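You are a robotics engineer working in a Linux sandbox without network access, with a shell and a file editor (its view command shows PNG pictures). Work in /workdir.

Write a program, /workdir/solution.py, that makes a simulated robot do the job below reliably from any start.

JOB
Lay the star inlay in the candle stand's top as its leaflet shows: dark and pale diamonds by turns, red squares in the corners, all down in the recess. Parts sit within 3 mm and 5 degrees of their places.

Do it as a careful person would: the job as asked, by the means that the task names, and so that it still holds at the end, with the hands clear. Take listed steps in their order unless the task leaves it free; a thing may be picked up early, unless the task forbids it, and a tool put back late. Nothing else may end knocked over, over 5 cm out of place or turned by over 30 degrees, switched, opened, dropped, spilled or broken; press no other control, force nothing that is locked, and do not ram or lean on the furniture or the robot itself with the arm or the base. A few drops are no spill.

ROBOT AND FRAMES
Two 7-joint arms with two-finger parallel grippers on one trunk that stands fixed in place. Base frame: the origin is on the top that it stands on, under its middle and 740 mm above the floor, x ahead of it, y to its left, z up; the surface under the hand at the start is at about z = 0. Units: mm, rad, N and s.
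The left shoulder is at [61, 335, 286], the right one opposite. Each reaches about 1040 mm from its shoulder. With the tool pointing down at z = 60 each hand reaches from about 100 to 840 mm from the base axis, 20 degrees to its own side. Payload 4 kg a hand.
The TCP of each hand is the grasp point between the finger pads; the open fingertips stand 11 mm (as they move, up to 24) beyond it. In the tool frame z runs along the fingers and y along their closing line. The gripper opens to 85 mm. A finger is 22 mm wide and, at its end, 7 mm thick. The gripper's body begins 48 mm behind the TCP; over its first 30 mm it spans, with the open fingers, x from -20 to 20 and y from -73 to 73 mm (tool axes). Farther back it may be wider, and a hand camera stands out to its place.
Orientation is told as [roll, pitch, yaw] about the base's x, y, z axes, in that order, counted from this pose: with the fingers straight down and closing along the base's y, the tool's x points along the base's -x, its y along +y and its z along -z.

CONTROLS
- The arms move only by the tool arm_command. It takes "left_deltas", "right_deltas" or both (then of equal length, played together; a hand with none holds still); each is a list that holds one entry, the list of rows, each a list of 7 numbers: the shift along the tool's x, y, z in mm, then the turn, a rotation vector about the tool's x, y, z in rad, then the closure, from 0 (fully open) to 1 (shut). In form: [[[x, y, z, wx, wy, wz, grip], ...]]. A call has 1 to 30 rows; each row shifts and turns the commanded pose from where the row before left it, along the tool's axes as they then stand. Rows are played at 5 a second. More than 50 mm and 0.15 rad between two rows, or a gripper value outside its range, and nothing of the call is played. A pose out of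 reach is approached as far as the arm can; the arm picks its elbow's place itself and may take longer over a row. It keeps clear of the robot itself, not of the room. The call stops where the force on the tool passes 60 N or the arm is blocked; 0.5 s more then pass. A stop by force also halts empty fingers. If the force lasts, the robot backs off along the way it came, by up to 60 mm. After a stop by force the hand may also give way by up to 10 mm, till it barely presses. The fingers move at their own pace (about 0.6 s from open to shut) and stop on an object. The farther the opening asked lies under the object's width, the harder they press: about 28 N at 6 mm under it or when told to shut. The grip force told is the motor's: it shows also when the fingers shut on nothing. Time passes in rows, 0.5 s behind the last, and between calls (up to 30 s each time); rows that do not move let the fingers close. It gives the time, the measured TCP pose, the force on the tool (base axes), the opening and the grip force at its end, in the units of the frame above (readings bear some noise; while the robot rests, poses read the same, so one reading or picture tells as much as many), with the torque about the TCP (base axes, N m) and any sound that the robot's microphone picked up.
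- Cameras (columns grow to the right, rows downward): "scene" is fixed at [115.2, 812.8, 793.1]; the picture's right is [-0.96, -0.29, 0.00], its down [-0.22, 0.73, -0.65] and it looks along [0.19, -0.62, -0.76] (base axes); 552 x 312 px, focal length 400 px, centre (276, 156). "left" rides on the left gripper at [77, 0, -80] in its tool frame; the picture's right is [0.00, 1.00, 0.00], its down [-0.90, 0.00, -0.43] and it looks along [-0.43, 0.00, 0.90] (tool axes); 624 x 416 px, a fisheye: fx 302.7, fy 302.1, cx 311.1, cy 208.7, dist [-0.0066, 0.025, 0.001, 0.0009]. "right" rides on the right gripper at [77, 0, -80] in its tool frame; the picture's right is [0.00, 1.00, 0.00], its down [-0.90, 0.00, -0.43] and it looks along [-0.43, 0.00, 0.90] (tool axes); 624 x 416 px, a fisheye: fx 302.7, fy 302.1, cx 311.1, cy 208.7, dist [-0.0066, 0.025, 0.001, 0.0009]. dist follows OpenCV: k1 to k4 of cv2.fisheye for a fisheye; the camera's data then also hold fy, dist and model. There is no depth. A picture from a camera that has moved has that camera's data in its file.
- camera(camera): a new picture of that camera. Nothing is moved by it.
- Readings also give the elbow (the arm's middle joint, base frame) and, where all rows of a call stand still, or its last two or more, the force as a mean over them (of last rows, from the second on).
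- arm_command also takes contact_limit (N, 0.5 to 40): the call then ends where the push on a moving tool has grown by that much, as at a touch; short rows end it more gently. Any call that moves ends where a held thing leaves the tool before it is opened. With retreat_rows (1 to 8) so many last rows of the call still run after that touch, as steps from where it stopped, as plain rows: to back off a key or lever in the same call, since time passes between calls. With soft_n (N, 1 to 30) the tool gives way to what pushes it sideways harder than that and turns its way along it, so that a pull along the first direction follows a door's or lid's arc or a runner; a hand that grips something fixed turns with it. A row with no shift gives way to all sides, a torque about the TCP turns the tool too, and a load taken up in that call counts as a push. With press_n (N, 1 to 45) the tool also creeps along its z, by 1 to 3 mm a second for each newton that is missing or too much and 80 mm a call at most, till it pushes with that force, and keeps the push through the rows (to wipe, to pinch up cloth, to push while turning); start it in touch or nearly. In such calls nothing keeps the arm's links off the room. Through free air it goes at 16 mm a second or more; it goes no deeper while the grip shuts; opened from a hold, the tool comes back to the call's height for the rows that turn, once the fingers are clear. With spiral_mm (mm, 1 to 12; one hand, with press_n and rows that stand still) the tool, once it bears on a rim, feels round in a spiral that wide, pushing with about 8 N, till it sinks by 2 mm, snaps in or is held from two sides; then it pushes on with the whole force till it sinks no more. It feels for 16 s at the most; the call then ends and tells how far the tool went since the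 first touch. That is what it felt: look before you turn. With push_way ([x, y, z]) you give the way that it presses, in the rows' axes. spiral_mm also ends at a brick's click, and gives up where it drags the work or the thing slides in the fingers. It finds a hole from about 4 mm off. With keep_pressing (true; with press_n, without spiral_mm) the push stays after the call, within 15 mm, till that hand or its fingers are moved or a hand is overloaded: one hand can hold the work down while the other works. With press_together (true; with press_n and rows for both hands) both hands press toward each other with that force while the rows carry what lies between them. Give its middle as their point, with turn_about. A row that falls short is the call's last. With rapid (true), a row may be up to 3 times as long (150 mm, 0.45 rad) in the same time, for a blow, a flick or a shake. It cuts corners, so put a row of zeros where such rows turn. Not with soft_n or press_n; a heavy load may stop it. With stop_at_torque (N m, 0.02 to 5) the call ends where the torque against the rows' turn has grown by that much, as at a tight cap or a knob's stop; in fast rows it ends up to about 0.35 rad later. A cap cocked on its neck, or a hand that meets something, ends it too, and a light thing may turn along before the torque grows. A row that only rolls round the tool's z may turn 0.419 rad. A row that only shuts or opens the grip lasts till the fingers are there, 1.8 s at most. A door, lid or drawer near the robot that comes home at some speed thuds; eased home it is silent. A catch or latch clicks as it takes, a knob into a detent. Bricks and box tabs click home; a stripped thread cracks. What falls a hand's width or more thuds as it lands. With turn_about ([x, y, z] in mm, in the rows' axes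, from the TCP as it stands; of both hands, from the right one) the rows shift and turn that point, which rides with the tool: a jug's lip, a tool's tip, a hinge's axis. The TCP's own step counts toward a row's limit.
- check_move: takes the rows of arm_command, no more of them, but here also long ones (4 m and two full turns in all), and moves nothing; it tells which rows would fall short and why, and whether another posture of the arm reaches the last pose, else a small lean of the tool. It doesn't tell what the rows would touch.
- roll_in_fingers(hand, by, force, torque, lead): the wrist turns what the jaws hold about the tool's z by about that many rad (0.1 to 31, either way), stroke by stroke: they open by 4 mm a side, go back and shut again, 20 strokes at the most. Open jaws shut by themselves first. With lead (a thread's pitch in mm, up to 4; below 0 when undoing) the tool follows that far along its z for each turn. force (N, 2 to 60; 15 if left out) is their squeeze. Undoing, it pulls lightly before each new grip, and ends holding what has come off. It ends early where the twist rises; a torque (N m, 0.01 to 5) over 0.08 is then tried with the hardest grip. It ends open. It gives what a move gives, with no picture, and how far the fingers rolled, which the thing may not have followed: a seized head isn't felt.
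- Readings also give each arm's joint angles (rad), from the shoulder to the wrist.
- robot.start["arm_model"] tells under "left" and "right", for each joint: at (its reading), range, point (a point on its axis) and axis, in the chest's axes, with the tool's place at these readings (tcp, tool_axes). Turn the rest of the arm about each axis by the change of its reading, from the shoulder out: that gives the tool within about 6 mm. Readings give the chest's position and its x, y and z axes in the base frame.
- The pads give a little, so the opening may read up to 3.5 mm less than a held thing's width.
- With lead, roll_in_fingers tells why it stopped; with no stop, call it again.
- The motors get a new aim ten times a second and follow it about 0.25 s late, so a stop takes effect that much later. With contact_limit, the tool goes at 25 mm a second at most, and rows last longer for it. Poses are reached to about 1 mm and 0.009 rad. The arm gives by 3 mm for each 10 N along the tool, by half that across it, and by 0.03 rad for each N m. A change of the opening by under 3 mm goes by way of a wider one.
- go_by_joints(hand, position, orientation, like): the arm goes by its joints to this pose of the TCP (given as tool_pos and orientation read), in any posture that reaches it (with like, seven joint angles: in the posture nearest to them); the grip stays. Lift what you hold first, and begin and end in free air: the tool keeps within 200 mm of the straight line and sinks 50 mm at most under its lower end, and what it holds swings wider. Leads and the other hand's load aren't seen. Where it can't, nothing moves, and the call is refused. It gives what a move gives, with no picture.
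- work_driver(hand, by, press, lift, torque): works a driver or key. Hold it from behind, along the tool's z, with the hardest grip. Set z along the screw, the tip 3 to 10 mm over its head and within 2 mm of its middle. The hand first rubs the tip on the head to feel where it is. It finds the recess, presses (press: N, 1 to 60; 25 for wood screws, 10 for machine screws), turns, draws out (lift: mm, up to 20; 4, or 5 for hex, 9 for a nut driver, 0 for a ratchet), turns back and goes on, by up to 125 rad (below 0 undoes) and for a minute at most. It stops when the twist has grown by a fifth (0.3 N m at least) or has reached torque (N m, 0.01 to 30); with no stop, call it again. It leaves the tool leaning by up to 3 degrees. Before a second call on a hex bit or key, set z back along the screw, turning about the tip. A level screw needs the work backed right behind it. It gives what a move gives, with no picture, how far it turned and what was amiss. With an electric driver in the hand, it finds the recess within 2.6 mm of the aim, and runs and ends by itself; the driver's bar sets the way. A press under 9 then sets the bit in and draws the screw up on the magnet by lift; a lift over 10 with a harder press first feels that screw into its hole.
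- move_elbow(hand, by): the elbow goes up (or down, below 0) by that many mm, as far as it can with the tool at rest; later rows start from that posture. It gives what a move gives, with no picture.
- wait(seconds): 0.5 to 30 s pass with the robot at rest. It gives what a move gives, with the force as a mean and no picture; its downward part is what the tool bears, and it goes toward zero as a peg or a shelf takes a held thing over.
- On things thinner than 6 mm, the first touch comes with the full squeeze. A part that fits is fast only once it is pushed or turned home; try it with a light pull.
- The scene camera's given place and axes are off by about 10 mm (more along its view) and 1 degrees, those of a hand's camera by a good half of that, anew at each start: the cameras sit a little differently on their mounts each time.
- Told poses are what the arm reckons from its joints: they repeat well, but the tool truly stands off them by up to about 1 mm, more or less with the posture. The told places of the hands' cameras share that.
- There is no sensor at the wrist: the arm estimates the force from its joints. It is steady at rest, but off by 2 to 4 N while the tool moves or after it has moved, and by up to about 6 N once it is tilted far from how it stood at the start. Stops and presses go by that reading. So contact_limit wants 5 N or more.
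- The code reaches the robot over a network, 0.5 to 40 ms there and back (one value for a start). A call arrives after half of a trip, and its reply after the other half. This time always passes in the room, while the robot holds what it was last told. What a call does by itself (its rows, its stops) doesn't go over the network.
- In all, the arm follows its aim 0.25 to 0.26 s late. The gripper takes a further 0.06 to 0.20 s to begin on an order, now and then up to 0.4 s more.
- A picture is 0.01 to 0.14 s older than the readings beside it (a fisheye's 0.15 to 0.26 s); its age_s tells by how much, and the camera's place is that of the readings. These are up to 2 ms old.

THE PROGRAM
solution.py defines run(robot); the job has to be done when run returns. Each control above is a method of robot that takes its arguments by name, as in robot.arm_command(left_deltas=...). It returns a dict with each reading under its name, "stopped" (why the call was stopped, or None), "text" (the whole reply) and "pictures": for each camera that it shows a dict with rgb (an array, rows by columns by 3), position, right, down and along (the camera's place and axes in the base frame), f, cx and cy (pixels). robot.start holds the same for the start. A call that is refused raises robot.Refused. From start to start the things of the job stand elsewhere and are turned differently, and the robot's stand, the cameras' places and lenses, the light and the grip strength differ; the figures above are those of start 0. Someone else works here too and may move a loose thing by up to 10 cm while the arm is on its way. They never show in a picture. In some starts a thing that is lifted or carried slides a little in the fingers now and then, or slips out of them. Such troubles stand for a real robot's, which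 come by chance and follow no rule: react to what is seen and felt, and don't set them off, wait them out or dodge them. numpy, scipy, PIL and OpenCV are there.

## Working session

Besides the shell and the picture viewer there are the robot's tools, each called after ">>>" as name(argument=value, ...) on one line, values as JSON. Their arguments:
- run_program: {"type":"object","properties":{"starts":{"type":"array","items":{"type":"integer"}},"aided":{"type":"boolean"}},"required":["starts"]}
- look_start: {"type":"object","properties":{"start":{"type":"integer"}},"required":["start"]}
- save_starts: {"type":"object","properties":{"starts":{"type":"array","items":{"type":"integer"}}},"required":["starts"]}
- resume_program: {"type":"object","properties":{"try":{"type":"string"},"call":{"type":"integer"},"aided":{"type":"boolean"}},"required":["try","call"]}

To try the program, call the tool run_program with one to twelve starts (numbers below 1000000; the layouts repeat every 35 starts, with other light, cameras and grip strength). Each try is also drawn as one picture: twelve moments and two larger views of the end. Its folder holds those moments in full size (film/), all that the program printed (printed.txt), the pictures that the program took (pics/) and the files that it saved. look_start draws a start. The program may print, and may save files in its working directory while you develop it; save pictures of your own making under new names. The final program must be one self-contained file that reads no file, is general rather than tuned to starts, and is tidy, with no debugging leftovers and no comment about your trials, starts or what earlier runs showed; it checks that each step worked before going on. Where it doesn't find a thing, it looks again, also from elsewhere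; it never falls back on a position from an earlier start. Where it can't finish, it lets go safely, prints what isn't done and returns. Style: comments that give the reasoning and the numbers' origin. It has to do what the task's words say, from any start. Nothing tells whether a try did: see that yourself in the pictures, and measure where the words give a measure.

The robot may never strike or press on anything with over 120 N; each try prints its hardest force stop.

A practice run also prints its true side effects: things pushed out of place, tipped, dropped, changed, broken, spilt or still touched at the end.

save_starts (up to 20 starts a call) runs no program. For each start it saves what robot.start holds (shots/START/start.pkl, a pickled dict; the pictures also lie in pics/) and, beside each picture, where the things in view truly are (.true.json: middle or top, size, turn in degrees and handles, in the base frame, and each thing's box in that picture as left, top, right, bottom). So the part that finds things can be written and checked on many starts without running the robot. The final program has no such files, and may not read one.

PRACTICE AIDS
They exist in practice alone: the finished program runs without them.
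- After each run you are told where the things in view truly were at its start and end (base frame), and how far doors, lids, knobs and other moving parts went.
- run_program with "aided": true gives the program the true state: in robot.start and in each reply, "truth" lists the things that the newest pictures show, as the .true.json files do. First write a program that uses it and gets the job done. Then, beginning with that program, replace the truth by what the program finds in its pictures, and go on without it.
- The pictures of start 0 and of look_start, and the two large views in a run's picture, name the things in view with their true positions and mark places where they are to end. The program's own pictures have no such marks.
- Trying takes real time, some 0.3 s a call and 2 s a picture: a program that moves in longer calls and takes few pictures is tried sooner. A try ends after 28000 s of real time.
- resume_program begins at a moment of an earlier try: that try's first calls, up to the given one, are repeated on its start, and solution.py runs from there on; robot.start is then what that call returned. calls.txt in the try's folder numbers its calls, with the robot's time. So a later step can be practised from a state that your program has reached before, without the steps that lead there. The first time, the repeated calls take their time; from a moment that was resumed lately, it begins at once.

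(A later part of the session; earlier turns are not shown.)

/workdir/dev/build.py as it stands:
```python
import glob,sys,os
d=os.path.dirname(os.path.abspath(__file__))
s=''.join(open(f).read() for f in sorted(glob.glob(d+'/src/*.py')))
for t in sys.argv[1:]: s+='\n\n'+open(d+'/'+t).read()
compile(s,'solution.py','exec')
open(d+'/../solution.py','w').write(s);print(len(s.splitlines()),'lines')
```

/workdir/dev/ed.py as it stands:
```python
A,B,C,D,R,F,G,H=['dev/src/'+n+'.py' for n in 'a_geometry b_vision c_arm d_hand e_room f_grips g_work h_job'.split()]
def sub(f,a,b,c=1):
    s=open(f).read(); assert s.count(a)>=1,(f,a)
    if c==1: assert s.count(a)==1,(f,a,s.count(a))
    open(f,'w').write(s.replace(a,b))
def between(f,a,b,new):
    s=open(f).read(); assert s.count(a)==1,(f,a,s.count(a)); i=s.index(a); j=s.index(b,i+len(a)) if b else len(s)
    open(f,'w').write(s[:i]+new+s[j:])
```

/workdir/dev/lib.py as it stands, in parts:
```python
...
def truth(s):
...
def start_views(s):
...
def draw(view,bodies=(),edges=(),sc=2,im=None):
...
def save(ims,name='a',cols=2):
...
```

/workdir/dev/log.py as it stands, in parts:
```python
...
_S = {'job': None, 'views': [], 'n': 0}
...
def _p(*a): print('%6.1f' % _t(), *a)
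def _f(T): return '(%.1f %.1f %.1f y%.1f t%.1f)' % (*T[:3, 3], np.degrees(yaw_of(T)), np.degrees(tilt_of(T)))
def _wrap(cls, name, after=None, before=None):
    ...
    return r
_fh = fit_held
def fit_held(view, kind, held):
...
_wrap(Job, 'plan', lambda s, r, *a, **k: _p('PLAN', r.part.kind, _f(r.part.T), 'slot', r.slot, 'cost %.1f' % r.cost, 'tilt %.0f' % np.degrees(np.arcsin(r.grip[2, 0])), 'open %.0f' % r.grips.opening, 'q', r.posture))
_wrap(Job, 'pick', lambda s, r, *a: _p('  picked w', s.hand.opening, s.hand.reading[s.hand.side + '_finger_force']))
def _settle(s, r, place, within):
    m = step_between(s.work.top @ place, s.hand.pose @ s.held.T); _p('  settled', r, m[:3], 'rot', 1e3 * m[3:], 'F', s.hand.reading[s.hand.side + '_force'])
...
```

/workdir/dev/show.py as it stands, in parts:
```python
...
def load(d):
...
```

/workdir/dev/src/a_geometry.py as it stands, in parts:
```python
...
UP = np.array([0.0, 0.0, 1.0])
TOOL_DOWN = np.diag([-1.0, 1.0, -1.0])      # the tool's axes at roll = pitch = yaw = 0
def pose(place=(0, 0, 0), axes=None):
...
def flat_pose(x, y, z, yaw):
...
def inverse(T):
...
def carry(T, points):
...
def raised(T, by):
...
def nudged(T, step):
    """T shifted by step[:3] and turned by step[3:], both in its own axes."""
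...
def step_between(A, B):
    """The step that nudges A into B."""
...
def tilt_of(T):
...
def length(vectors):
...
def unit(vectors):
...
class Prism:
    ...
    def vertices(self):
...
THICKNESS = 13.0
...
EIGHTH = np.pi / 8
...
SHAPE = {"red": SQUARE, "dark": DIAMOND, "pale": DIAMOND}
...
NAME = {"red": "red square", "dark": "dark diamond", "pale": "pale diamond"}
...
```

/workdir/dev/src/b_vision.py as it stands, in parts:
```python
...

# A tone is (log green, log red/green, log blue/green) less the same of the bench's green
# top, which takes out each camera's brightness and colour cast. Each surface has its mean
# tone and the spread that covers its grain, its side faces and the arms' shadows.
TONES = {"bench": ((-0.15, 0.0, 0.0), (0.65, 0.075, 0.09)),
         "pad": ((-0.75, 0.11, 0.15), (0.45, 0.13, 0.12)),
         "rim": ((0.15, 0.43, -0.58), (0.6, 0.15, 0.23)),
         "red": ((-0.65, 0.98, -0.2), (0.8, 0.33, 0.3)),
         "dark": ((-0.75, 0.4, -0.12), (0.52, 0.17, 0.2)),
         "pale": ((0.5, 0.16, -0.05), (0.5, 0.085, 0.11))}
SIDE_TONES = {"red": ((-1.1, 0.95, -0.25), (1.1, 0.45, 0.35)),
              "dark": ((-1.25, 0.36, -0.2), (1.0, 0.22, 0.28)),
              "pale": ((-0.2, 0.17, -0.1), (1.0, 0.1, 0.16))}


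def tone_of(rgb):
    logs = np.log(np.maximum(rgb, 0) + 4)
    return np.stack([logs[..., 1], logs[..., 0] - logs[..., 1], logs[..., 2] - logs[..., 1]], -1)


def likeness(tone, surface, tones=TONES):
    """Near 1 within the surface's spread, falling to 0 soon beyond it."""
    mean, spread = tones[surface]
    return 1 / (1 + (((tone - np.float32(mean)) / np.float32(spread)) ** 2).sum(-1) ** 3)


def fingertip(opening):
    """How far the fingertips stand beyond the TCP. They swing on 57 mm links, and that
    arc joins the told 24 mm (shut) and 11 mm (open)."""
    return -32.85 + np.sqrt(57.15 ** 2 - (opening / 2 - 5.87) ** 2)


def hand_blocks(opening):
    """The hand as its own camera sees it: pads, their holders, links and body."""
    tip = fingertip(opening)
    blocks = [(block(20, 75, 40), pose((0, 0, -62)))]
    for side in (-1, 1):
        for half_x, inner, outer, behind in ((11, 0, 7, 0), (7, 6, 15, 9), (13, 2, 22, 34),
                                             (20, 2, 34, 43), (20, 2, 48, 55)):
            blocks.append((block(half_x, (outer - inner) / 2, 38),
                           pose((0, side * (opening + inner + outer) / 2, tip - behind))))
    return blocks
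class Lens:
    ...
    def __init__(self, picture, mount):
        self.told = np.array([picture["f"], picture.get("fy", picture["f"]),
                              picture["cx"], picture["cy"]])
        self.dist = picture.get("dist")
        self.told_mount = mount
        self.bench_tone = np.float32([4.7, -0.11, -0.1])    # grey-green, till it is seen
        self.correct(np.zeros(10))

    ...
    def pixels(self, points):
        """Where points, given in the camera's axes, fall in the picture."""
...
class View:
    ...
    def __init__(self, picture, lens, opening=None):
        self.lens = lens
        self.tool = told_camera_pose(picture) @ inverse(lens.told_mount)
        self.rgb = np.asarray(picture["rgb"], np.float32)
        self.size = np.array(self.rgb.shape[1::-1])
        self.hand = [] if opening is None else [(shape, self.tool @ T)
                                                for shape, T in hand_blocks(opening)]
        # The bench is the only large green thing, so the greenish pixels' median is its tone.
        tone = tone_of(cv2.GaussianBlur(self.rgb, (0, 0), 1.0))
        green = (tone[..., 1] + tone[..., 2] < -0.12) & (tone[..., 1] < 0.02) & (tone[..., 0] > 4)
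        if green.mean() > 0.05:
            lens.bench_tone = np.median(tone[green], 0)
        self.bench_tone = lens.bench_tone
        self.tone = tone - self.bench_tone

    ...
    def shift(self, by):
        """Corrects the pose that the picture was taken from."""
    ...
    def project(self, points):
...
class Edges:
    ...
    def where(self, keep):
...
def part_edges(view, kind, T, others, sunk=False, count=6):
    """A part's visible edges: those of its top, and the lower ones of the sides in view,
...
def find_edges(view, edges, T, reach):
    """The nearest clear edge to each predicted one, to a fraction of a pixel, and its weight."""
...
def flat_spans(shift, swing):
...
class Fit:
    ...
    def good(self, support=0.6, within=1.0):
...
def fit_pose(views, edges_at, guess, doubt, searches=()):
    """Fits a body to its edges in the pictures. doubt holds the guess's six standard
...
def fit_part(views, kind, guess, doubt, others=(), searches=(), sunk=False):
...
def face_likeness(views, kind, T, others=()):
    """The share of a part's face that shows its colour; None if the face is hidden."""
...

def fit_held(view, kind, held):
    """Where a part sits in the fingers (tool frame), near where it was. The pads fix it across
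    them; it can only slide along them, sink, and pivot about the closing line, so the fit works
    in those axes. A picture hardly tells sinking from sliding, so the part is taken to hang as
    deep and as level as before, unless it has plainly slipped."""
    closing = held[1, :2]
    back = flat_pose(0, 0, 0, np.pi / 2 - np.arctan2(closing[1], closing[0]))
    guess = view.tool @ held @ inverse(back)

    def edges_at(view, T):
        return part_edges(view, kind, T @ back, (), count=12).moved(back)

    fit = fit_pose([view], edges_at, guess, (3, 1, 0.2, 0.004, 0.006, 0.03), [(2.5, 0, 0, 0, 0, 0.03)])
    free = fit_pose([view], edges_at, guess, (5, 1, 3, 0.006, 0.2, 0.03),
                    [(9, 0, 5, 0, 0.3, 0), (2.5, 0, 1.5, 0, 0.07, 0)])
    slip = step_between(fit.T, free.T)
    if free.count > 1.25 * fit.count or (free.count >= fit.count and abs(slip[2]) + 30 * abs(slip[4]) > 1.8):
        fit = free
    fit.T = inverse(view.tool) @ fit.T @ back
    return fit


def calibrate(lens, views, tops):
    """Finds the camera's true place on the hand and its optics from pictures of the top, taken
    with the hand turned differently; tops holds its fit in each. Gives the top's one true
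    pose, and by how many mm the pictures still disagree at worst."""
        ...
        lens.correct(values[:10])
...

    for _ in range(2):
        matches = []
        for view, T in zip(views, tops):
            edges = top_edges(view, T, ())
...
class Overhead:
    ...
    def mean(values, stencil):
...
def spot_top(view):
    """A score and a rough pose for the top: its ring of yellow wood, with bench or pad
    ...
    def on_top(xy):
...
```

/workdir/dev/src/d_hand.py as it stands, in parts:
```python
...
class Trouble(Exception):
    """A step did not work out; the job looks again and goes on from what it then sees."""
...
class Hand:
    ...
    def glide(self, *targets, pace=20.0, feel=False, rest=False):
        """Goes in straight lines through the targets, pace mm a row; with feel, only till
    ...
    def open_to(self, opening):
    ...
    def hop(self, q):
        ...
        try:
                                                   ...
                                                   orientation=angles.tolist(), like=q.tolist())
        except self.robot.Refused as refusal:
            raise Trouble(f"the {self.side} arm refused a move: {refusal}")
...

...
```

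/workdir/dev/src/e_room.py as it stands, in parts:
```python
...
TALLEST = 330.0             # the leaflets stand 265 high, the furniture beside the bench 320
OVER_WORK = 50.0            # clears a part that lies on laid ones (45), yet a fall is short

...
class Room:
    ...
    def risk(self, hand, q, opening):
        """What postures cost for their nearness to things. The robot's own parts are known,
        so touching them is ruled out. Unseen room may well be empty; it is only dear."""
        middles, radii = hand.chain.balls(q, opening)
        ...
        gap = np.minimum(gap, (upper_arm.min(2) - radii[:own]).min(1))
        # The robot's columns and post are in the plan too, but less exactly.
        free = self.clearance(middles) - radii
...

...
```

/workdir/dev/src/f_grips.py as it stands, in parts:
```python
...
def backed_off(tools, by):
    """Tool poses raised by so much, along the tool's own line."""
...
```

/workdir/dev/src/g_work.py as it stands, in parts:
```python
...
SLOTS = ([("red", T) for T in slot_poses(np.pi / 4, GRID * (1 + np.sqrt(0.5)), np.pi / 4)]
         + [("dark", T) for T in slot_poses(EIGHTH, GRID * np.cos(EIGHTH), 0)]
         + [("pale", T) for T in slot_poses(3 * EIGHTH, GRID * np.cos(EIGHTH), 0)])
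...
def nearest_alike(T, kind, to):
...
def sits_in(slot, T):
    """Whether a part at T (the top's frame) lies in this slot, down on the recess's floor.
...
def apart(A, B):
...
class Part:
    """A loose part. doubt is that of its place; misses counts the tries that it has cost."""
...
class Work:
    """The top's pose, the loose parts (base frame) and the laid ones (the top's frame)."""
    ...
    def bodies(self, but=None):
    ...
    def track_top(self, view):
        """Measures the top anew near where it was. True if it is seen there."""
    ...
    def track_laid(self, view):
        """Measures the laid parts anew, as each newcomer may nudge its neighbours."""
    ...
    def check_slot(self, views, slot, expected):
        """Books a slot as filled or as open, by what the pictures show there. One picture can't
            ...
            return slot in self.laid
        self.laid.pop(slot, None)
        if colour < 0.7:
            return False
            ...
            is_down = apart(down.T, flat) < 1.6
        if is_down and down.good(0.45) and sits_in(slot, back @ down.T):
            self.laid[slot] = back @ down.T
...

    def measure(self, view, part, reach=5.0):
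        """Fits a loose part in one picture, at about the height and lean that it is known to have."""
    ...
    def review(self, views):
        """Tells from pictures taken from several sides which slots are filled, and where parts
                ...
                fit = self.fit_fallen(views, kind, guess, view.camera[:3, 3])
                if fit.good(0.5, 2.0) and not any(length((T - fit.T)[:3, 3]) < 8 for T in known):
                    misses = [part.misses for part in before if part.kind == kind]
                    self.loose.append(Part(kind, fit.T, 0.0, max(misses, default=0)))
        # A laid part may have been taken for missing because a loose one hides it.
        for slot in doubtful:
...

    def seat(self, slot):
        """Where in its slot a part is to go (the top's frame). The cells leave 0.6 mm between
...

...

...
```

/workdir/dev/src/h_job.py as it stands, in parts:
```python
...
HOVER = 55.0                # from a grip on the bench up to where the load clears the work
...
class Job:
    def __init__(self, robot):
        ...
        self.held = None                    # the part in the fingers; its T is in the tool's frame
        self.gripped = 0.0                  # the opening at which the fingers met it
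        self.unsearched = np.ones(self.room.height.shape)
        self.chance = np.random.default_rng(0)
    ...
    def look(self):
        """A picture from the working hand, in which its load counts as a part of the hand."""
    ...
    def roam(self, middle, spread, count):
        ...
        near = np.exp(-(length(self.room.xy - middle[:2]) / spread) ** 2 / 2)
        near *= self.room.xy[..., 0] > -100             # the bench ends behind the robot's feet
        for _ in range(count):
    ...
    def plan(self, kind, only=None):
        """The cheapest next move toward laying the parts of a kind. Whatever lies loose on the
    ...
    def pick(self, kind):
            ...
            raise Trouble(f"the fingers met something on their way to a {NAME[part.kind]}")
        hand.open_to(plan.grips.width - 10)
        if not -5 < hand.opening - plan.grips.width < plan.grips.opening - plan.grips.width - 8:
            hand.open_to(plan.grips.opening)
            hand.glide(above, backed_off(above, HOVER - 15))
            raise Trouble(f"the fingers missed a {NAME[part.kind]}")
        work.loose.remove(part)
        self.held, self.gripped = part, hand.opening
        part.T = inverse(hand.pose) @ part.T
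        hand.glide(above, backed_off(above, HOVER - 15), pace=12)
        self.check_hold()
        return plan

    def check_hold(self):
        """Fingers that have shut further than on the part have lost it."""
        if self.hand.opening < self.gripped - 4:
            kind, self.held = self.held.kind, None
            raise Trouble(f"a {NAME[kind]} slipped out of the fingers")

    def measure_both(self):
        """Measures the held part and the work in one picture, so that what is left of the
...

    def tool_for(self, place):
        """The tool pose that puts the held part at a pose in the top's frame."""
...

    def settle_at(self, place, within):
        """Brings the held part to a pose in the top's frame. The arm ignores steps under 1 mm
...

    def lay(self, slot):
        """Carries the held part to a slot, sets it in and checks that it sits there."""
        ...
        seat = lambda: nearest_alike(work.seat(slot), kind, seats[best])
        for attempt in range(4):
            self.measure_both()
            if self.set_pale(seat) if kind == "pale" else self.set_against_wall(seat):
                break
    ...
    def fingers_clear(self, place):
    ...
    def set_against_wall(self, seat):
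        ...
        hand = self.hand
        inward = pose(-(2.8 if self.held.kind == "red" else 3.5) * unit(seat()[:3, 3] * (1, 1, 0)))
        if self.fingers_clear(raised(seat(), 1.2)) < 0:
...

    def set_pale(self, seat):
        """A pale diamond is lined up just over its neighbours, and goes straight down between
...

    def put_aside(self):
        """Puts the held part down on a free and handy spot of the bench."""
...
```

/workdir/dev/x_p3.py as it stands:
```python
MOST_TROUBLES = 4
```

```bash
cd /workdir && cat > /tmp/p.py <<'E'
exec(open('dev/ed.py').read())
between(B,'# A tone is (log green','def fingertip(','''# A tone is (log green, log red/green, log blue/green) less the same of the bench's green
# top, which takes out each camera's brightness and colour cast. Each surface's tones lie
# along a line, from how it looks in shade to how it looks with a lamp's sheen on it. The
# third entry is the spread round that line, which covers the grain and the arms' shadows.
TONES = {"bench": ((-0.45, 0.02, 0.0), (0.1, 0.0, 0.0), (0.38, 0.07, 0.085)),
         "pad": ((-0.95, 0.11, 0.15), (-0.55, 0.11, 0.15), (0.3, 0.13, 0.12)),
         "rim": ((-0.15, 0.47, -0.63), (0.35, 0.37, -0.38), (0.65, 0.11, 0.14)),
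         "red": ((-0.95, 1.08, -0.32), (-0.3, 0.64, 0.04), (0.8, 0.16, 0.16)),
         "dark": ((-0.9, 0.46, -0.23), (-0.5, 0.29, 0.01), (0.55, 0.1, 0.11)),
         "pale": ((0.1, 0.19, -0.06), (0.8, 0.09, 0.01), (0.4, 0.09, 0.1))}
# The parts' sides lie in shade and take on the colour of what they stand on.
SIDE_TONES = {"red": ((-1.7, 0.9, -0.35), (-0.6, 0.95, -0.2), (0.7, 0.45, 0.35)),
              "dark": ((-1.7, 0.4, -0.3), (-0.7, 0.36, -0.2), (0.6, 0.22, 0.28)),
              "pale": ((-0.8, 0.22, -0.2), (0.3, 0.16, -0.08), (0.5, 0.11, 0.16))}


def tone_of(rgb):
    logs = np.log(np.maximum(rgb, 0) + 4)
    return np.stack([logs[..., 1], logs[..., 0] - logs[..., 1], logs[..., 2] - logs[..., 1]], -1)


def likeness(tone, surface, tones=TONES):
    """Near 1 within the surface's spread, falling to 0 soon beyond it."""
    shade, sheen, spread = np.float32(tones[surface])
    off, line = (tone - shade) / spread, (sheen - shade) / spread
    along = off @ line
    share = np.clip(along / (line @ line), 0, 1)
    distance = np.einsum("...k,...k", off, off) - share * (2 * along - share * (line @ line))
    return 1 / (1 + distance * distance * distance)


def bench_tone_in(tone, before):
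    """The bench is the least red of all large surfaces, under any colour cast. Where a picture
    shows too little of it, the tone from before stays."""
    tones = tone[::3, ::3].reshape(-1, 3)
    large = 0.04 * len(tones)
    tones = tones[(tones[:, 0] > 3.7) & (tones[:, 1] + tones[:, 2] < -0.05) & (tones[:, 2] < 0.15)]
    for red in np.arange(-0.45, before[1] + 0.03, 0.02):
        near = tones[np.abs(tones[:, 1] - red) < 0.035]
        if len(near) > large:
            for _ in range(3):
                near = tones[np.abs(tones - np.median(near, 0))[:, 1:].max(1) < 0.06]
            if len(near) > large:
                return np.median(near, 0)
    return before


''')
sub(B,"np.float32([4.7, -0.11, -0.1])    # grey-green, till it is seen","np.float32([4.7, 0.25, -0.1])     # redder than any, till it is seen")
between(B,"        # The bench is the only large green thing","        self.tone = tone - self.bench_tone","""        tone = tone_of(cv2.GaussianBlur(self.rgb, (0, 0), 1.0))
        self.bench_tone = lens.bench_tone = bench_tone_in(tone, lens.bench_tone)
""")
between(B,'def fit_held(','def calibrate(','''class Hold:
    """How a part sits in the fingers, measured while it still lies where it was gripped and its
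    height is known. Later pictures can't tell sinking from sliding, which lie along one line of
    sight, but they do tell whether its edges are still on the same pixels."""

    def __init__(self, view, kind, guess):
        fit = fit_pose([view], lambda view, T: part_edges(view, kind, T, (), count=12), guess,
                       (1.5, 1.5, 0.15, 0.003, 0.003, 0.05), [flat_spans(1.5, 0.04)])
        self.kind, self.T, self.measured = kind, inverse(view.tool) @ fit.T, fit.good(0.5, 1.5)
        edges = part_edges(view, kind, fit.T, (), count=12)
        found, _, clear = find_edges(view, edges, fit.T, 1.5)
        # The sides that lie on the pads stay in line however it slides.
        telling = (clear > 0) & (np.abs(edges.normals @ self.T[0, :3]) > 0.4)
        self.edges, self.pixels = edges.where(telling), found[telling]
        self.measured &= len(self.pixels) >= 8

    def unmoved(self, view):
        """The share of the edges that are where they were, within a pixel (0.4 mm)."""
        found, across, clear = find_edges(view, self.edges, view.tool @ self.T, 1.5)
        return ((clear > 0) & (np.abs(((found - self.pixels) * across).sum(1)) < 1.0)).mean()


''')
sub(R,'OVER_WORK = 50.0','FARTHEST = 740.0            # the bench ends 680 to 730 ahead, and a wall stands behind it\nOVER_WORK = 50.0')
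sub(R,'''        # The robot's columns and post are in the plan too''','''        gap = np.minimum(gap, FARTHEST + 20 - (middles[..., 0] + radii).max(1))
        # The robot's columns and post are in the plan too''')
sub(R,"The robot's own parts are known,\n        so touching them is ruled out.","The wall and the robot's own parts\n        are known, so touching them is ruled out.")
sub(H,"near *= self.room.xy[..., 0] > -100             # the bench ends behind the robot's feet",
 "near *= (self.room.xy[..., 0] > -100) & (self.room.xy[..., 0] < FARTHEST - 60)      # on the bench")
E
python3 /tmp/p.py; cat > dev/t11.py <<'E'
from show import *
for s in range(40):
    V=start_views(s);print(s,*[v.bench_tone for v in V.values()],*['%.2f'%spot_top(v)[0] for v in V.values()],end=' | ')
    sc,T=max((spot_top(v) for v in V.values()),key=lambda x:x[0]);print('%.0f'%apart(T,truth(s)[0]))
L,view=load('runs/011_start2')
for a,b,k in ((7,8,'red'),(11,12,'red'),(15,16,'red'),(24,25,'red'),(28,29,'red'),(40,41,'dark'),(44,45,'dark'),(48,49,'dark'),(69,70,'dark')):
    v=view(a);s,p,n,T,_=v.logged[0]
    c=p[p[:,2]>-5];
    # recover the part's pose from the logged frame
    best=None
    for yaw in (0,EIGHTH,-EIGHTH):
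        h=Hold(v,k,T@flat_pose(0,0,0,yaw))
        if best is None or len(h.pixels)>len(best.pixels): best=h
    h=best;w=view(b);out=[h.unmoved(w)]
    T0=h.T.copy();px=h.pixels.copy()
    for d in (0.3,.5,.8,1.2,2,-.5,-.8,-1.2,-2):
        h.T=pose((d,0,0))@T0;h.pixels=px+v.project(carry(v.tool@h.T,h.edges.points))-v.project(carry(v.tool@T0,h.edges.points));out.append(h.unmoved(w))
    print(a,b,h.measured,len(px),np.round(out,2))
E
PYTHONPATH=dev:$PYTHONPATH python3 dev/t11.py
```

```text
0 [ 4.63 -0.13 -0.07] [ 4.8  -0.11 -0.12] [ 4.67 -0.09 -0.1 ] 0.38 0.77 0.70 | 0
1 [ 4.77 -0.14 -0.06] [ 4.86 -0.08 -0.09] [ 4.6  -0.11 -0.08] 0.65 0.54 0.54 | 6
2 [ 4.59 -0.11 -0.12] [ 4.75 -0.12 -0.11] [ 4.61 -0.14 -0.1 ] 0.66 0.70 0.66 | 11
3 [ 4.58 -0.11 -0.1 ] [ 4.73 -0.06 -0.14] [ 4.64 -0.11 -0.11] 0.35 0.39 0.34 | 9
4 [ 4.74  0.08 -0.21] [ 4.81 -0.1  -0.13] [ 4.75 -0.13 -0.1 ] 0.42 0.60 0.50 | 5
5 [ 4.85 -0.09 -0.12] [ 4.68 -0.1  -0.12] [ 4.84 -0.1  -0.12] 0.60 0.38 0.64 | 25
6 [ 4.84 -0.13 -0.08] [ 4.89 -0.11 -0.08] [ 4.68 -0.17 -0.03] 0.72 0.67 0.53 | 4
7 [ 4.62 -0.17 -0.07] [ 4.83 -0.11 -0.1 ] [ 4.69 -0.14 -0.09] 0.36 0.46 0.66 | 18
8 [ 4.71 -0.15 -0.08] [ 4.64 -0.07 -0.11] [ 4.59 -0.15 -0.09] 0.73 0.24 0.61 | 4
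9 [ 4.77 -0.1  -0.1 ] [ 4.78 -0.15 -0.07] [ 4.69 -0.15 -0.08] 0.65 0.27 0.60 | 6
10 [ 4.67 -0.1  -0.12] [ 4.75 -0.11 -0.12] [ 4.64 -0.1  -0.11] 0.64 0.45 0.52 | 7
11 [ 4.64 -0.11 -0.12] [ 4.65  0.01 -0.2 ] [ 4.65 -0.11 -0.12] 0.46 0.69 0.60 | 7
12 [ 4.4  -0.19 -0.07] [ 4.58 -0.13 -0.1 ] [ 4.62 -0.16 -0.06] 0.52 0.31 0.64 | 5
13 [ 4.69 -0.14 -0.09] [ 4.5  -0.11 -0.12] [ 4.64 -0.09 -0.1 ] 0.59 0.56 0.67 | 14
14 [ 4.67 -0.11 -0.13] [ 4.71 -0.12 -0.12] [ 4.64 -0.1  -0.12] 0.73 0.66 0.66 | 5
15 [ 4.74 -0.12 -0.1 ] [ 4.69 -0.13 -0.11] [ 4.69 -0.11 -0.13] 0.26 0.36 0.65 | 16
16 [ 4.44 -0.15 -0.09] [ 4.7  -0.13 -0.12] [ 4.67 -0.1  -0.09] 0.33 0.55 0.46 | 12
17 [ 4.74 -0.16 -0.07] [ 5.06 -0.15 -0.07] [ 4.78 -0.15 -0.07] 0.70 0.17 0.57 | 5
18 [ 4.72 -0.1  -0.12] [ 4.73 -0.15 -0.07] [ 4.58 -0.08 -0.11] 0.73 0.68 0.65 | 11
19 [ 4.67 -0.12 -0.06] [ 4.64 -0.11 -0.09] [ 4.51 -0.17 -0.05] 0.75 0.66 0.68 | 11
20 [ 4.63 -0.09 -0.12] [ 4.87 -0.13 -0.1 ] [ 4.67 -0.1  -0.11] 0.44 0.62 0.63 | 7
21 [ 4.7  -0.12 -0.13] [ 4.8  -0.11 -0.1 ] [ 4.75 -0.11 -0.14] 0.68 0.19 0.45 | 9
22 [ 4.76 -0.13 -0.1 ] [ 4.76 -0.13 -0.09] [ 4.51 -0.12 -0.12] 0.72 0.75 0.44 | 3
23 [ 4.69 -0.09 -0.12] [ 4.76 -0.12 -0.09] [ 4.67 -0.12 -0.08] 0.70 0.73 0.68 | 7
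24 [ 4.38 -0.16 -0.07] [ 4.64 -0.13 -0.11] [ 4.56 -0.1  -0.12] 0.65 0.76 0.69 | 7
25 [ 4.67 -0.09 -0.13] [ 4.77 -0.11 -0.13] [ 4.69 -0.15 -0.12] 0.39 0.26 0.33 | 16
26 [ 4.77 -0.12 -0.12] [ 4.81 -0.12 -0.11] [ 4.73 -0.12 -0.11] 0.75 0.74 0.63 | 5
27 [ 4.76 -0.13 -0.07] [ 4.64 -0.06 -0.14] [ 4.63 -0.13 -0.08] 0.70 0.60 0.66 | 10
28 [ 4.65 -0.09 -0.13] [ 4.62 -0.11 -0.11] [ 4.62 -0.09 -0.1 ] 0.76 0.69 0.49 | 11
29 [ 4.76 -0.14 -0.08] [ 4.74 -0.11 -0.08] [ 4.58 -0.14 -0.06] 0.76 0.75 0.38 | 10
30 [ 4.62 -0.1  -0.08] [ 4.64 -0.08 -0.09] [ 4.63 -0.15 -0.07] 0.45 0.33 0.48 | 24
31 [ 4.68 -0.1  -0.1 ] [ 4.72 -0.13 -0.1 ] [ 4.59 -0.12 -0.09] 0.64 0.48 0.56 | 3
32 [ 4.81 -0.14 -0.08] [ 4.9  -0.1  -0.08] [ 4.67 -0.12 -0.1 ] 0.51 0.30 0.52 | 22
33 [ 4.68 -0.13 -0.07] [ 4.76 -0.13 -0.08] [ 4.63 -0.15 -0.07] 0.69 0.53 0.60 | 5
34 [ 4.73 -0.13 -0.08] [ 4.81 -0.08 -0.1 ] [ 4.7  -0.14 -0.07] 0.56 0.40 0.62 | 24
35 [ 4.7  -0.11 -0.08] [ 4.84 -0.12 -0.09] [ 4.6 -0.1 -0.1] 0.51 0.74 0.58 | 5
36 [ 4.77 -0.09 -0.12] [ 4.83 -0.12 -0.1 ] [ 4.65 -0.14 -0.12] 0.74 0.54 0.58 | 1
37 [ 4.66 -0.13 -0.09] [ 4.78 -0.09 -0.13] [ 4.55 -0.14 -0.09] 0.72 0.77 0.62 | 11
38 [ 4.55 -0.11 -0.09] [ 4.77 -0.15 -0.08] [ 4.66 -0.1  -0.11] 0.26 0.39 0.69 | 22
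39 [ 4.75 -0.11 -0.1 ] [ 4.67 -0.12 -0.09] [ 4.61 -0.09 -0.13] 0.50 0.29 0.45 | 10
7 8 True 33 [0.97 0.97 0.52 0.   0.06 0.09 0.36 0.06 0.33 0.3 ]
11 12 True 35 [0.63 0.66 0.54 0.23 0.   0.09 0.23 0.03 0.29 0.2 ]
15 16 True 36 [1.   0.75 0.31 0.03 0.11 0.25 0.69 0.17 0.25 0.31]
24 25 True 36 [0.97 0.83 0.47 0.08 0.28 0.   0.42 0.06 0.17 0.42]
28 29 True 36 [0.69 0.67 0.39 0.36 0.36 0.19 0.36 0.08 0.31 0.08]
40 41 True 26 [0.92 0.88 0.85 0.27 0.   0.   0.88 0.19 0.04 0.23]
44 45 True 22 [0.82 0.82 0.59 0.18 0.09 0.05 0.59 0.09 0.05 0.5 ]
48 49 True 24 [0.71 0.67 0.5  0.17 0.42 0.38 0.75 0.71 0.58 0.21]
69 70 False 14 [0.21 0.21 0.21 0.14 0.14 0.29 0.14 0.36 0.14 0.29]
```

```bash
cd /workdir && cat > /tmp/p.py <<'E'
exec(open('dev/ed.py').read())
sub(H,'''        self.gripped = 0.0                  # the opening at which the fingers met it
''','''        self.gripped, self.hold = 0.0, None     # the opening at which they met it, and its Hold
''')
between(H,'        hand.open_to(plan.grips.width - 10)','    def check_hold(','''        hand.open_to(plan.grips.width - 10)
        # The pads give by up to 3.5; a diamond taken by its tips turns a little instead.
        if not -5 < hand.opening - plan.grips.width < 3:
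            hand.open_to(plan.grips.opening)
            hand.glide(above, backed_off(above, HOVER - 15))
            raise Trouble(f"the fingers missed a {NAME[part.kind]}")
        work.loose.remove(part)
        self.held, self.gripped, lying, part.T = part, hand.opening, part.T, inverse(hand.pose) @ part.T
        if plan.slot is not None:
            self.hold = Hold(hand.look(), part.kind, lying)
            if self.hold.measured and tilt_of(lying) < 0.02:
                part.T = self.hold.T
            else:
                plan.slot = None
        hand.glide(above, backed_off(above, HOVER - 15), pace=12)
        self.check_hold()
        return plan

''')
between(H,'    def measure_both(','    def tool_for(','''    def measure_work(self):
        """Checks that the held part hasn't slid, and measures the work anew. The same camera saw
        both, so its errors and the arm's drop out of the way from the one to the other."""
        view = self.look()
        self.check_hold()
        # Up to a third of the edges may be lost against shadows and parts of their own colour.
        if self.hold.unmoved(view) < 0.55:
            raise Trouble(f"the {NAME[self.held.kind]} has slid in the fingers")
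        if not self.work.track_top(view):
            raise Trouble("the top is no longer where it was")
        self.work.track_laid(view)

''')
between(H,'    def settle_at(','    def lay(','''    def settle_at(self, place, within, back):
        """Brings the held part to a pose in the top's frame. The arm ignores steps under 1 mm
        and lands up to 0.5 mm off, but reads its pose to 0.1 mm; so it draws back by a shift
        and comes anew till it has landed well. False if it was stopped."""
        hand, corners = self.hand, SHAPE[self.held.kind].vertices()[4:]
        aim = wanted = self.tool_for(place)
        back = pose(self.work.top[:3, :3] @ back)
        if not hand.glide(aim, pace=4, rest=True):
            return False
        for attempt in range(6):
            miss = carry(hand.pose @ self.held.T, corners) - carry(wanted @ self.held.T, corners)
            if length(miss[:, :2]).max() < within + 0.03 * attempt:
                break
            aim = nudged(aim, 0.5 * step_between(hand.pose, wanted))
            if not hand.glide(back @ aim, aim, pace=3.5, rest=True):
                return False
        return True

''')
sub(H,'''        for attempt in range(4):
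            self.measure_both()
''','''        for _ in range(2):
            self.measure_work()
''')
between(H,'        inward = pose(-(2.8','    def set_pale(','''        inward = -2.8 * unit(seat()[:3, 3] * (1, 1, 0))
        if self.fingers_clear(raised(seat(), 1.2)) < 0:
            raise Trouble(f"the {NAME[self.held.kind]} sits badly in the fingers")
        gate, low = (self.tool_for(raised(pose(inward) @ seat(), z)) for z in (THICKNESS + 3, 1.2))
        if not (hand.glide(gate, pace=10) and hand.glide(low, pace=2.6, feel=True, rest=True)):
            return False
        self.measure_work()
        return self.settle_at(raised(seat(), 1.2), 0.45, inward)

''')
between(H,'''        self.measure_both()
        if not self.settle_at(raised(seat(), gate), 0.3):''','    def put_aside(','''        self.measure_work()
        if not self.settle_at(raised(seat(), gate), 0.3, 3 * UP):
            return False
        lowest = next((z for z in np.arange(1.0, 9.5, 0.25) if self.fingers_clear(raised(seat(), z)) > 0.8), None)
        if lowest is None:
            raise Trouble("the pale diamond sits badly in the fingers")
        if not hand.glide(raised(hand.aim, lowest - gate), pace=1.5, feel=True, rest=True):
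            return False
        # Caught on a neighbour, it would pivot in the fingers rather than push back.
        self.measure_work()
        return True

''')
sub(G,'''                if fit.good(0.5, 2.0) and not any''','''                if fit.good(0.55, 2.0) and not any''')
between(G,"        # A laid part may have been taken for missing","    def seat(",'''        # A laid part may have been taken for missing because a loose one hides it, or for loose.
        for slot in doubtful:
            for part in self.loose:
                if part.kind == SLOTS[slot][0] and sits_in(slot, inverse(self.top) @ part.T):
                    self.laid[slot] = inverse(self.top) @ part.T
                    self.loose.remove(part)
                    break
            else:
                self.check_slot(views, slot, SLOTS[slot][1])

''')
sub(G,'''        self.laid.pop(slot, None)
        if colour < 0.7:''','''        known = self.laid.pop(slot, None) is not None
        if colour < 0.6:''')
sub(G,"if is_down and down.good(0.45) and","if is_down and down.good(0.4 if known or len(views) == 1 else 0.55) and")
sub(D,'''        except self.robot.Refused as refusal:''','''        except self.robot.Refused as refusal:''')
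L='dev/log.py'
between(L,'_fh = fit_held','_cal = ','''def _hold(s, r, view, kind, guess):
    f = _S['fits'][-1]; m = step_between(guess, f.T); _p('  hold', s.measured, 'moved', (s.T - inverse(view.tool) @ guess)[:3, 3], 'yaw %.1f' % np.degrees(m[5]), 'sup %.2f n%d tell %d' % (f.support, f.count, len(s.pixels)), 'at', s.T[:3, 3])
_wrap(Hold, '__init__', _hold)
def _unmoved(s, r, view):
    view.fits.append((s.kind, s.edges.points, s.edges.normals, view.tool @ s.T, r)); _p('  unmoved %.2f' % r)
_wrap(Hold, 'unmoved', _unmoved)
_ti = Trouble.__init__
def _trouble(s, m): _ti(s, m); 'arm' in m and _p('TROUBLE', m, _f(_S['job'].hand.pose @ pose(axes=TOOL_DOWN)))
Trouble.__init__ = _trouble
''')
sub(L,"def _settle(s, r, place, within):","def _settle(s, r, place, within, back):")
sub(L,"lambda s, r, *a: _p('  picked w'","lambda s, r, *a: _p('  picked', r.slot, 'w'")
open('dev/x_p3.py','w').write('MOST_TROUBLES = 4\n')
E
python3 /tmp/p.py; cat > dev/t11.py <<'E'
from show import *
L,view=load('runs/011_start2')
for ids in ((19,20,21),(32,33,34),(36,37,38),(54,55,56)):
    w=Work();vs=[view(i) for i in ids];tops=[];w.top=[f for f in vs[0].logged if f[0]=='rim'][-1][3]
    for v in vs: w.track_top(v);tops.append(w.top)
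    for v,t in zip(vs,tops): v.shift(w.top@inverse(t))
    t=time.time();w.review(vs);print('%.1fs'%(time.time()-t),[(s,step_between(SLOTS[s][1],nearest_alike(T,SLOTS[s][0],SLOTS[s][1]))[:2]) for s,T in w.laid.items()],[(p.kind,p.T[:3,3],round(np.degrees(tilt_of(p.T)))) for p in w.loose if w.on_top(p.T)])
    print('  col',[face_likeness(vs,k,w.top@T) for k,T in SLOTS])
w=Work();w.top=L['top'];f=w.measure(view(18),Part('red',flat_pose(522,468,13,np.radians(26.6))));print(f.support,f.count)
E
PYTHONPATH=dev:$PYTHONPATH python3 dev/t11.py | sed 's/np.float64//g; s/array//g';python3 dev/build.py log.py x_p3.py
```

```text
5.7s [(0, ([-0.07, -0.46])), (3, ([ 0.54, -0.41]))] [('red', ([287.04, 141.72,  34.4 ]), 5)]
  col [(1.0), (0.0), (1.0), (1.0), (0.6527777777777778), (0.05555555555555555), (0.06944444444444445), (0.0), (0.0), (0.0), (0.0), (0.0)]
5.9s [(0, ([-0.09, -0.52])), (1, ([-0.64, -0.53])), (2, ([ 0.35, -0.43])), (3, ([ 0.57, -0.48]))] []
  col [(1.0), (1.0), (1.0), (1.0), (0.625), (0.2222222222222222), (0.013888888888888888), (0.0), (0.0), (0.0), (0.0), (0.0)]
5.3s [(0, ([-0.09, -0.55])), (1, ([-0.49, -0.48])), (2, ([0.59, 0.26])), (3, ([ 0.57, -0.41]))] []
  col [(1.0), (1.0), (1.0), (1.0), (0.6527777777777778), (0.3472222222222222), (0.041666666666666664), (0.0), (0.0), (0.0), (0.0), (0.0)]
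6.7s [(0, ([ 0.85, -0.45])), (1, ([ 0.68, -0.65])), (2, ([0.52, 0.21])), (3, ([ 0.92, -0.49]))] [('dark', ([302.02, 177.04,  32.78]), 6), ('dark', ([353.78, 154.08,  34.86]), 9), ('dark', ([371.75, 205.9 ,  33.8 ]), 5)]
  col [(1.0), (1.0), (1.0), (1.0), (1.0), (0.4861111111111111), (1.0), (1.0), (0.0), (0.0), (0.0), (0.0)]
0.8666666666666667 26
1984 lines
```

```bash
cd /workdir && cat > dev/t11.py <<'E'
from show import *
L,view=load('runs/011_start2')
ids=(54,55,56)
w=Work();vs=[view(i) for i in ids];tops=[];w.top=[f for f in vs[0].logged if f[0]=='rim'][-1][3]
for v in vs: w.track_top(v);tops.append(w.top)
for v,t in zip(vs,tops): v.shift(w.top@inverse(t))
for s in range(4): w.check_slot(vs,s,SLOTS[s][1])
E_=[[] for v in vs]
for s in (4,6,7):
    k,P=SLOTS[s];o=w.bodies()
    d=fit_part(vs,k,w.top@P,(1,1,.02,1e-3,1e-3,.03),o,[flat_spans(1.5,.04)],True);f=fit_part(vs,k,d.T,(3,3,3,.1,.1,.03),o,(),True)
    for x in (d,f): m=step_between(P,inverse(w.top)@x.T);print(s,m[:3],np.degrees(m[3:]),x.support,x.count,x.spread)
    for e,v in zip(E_,vs): e.append((part_edges(v,k,d.T,o,True),d.T))
ims=[]
for v,e in zip(vs,E_):
    v.rgb0=v.rgb;im=cv2.resize(np.uint8(255*(v.rgb/255)**.6),None,fx=4,fy=4,interpolation=cv2.INTER_CUBIC)
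    ims.append(draw(v,edges=e,sc=4,im=im)[60*4:290*4,190*4:430*4])
save(ims,'a',2)
E
PYTHONPATH=dev:$PYTHONPATH python3 dev/t11.py
```

```text
4 [-1.75  1.83  0.  ] [-0.    0.    0.26] 0.8055555555555556 29 [0.4  0.17 0.02 0.   0.   0.01]
4 [-2.67  1.93  0.17] [-3.02 -0.78 -0.02] 0.9722222222222222 35 [0.48 0.17 0.51 0.04 0.02 0.01]
6 [ 2.56 -0.12  0.  ] [0.   0.   1.21] 0.9259259259259259 50 [0.36 0.15 0.02 0.   0.   0.01]
6 [ 3.08 -0.04  0.25] [3.09 1.42 0.82] 0.9444444444444444 51 [0.39 0.17 0.48 0.04 0.02 0.01]
7 [ 1.97 -1.94  0.  ] [-0.   -0.   -0.86] 0.6166666666666667 37 [0.31 0.13 0.02 0.   0.   0.01]
7 [ 2.13 -0.79  2.7 ] [-3.75 -2.82  0.57] 0.8333333333333334 55 [0.28 0.14 0.32 0.03 0.02 0.01]
```

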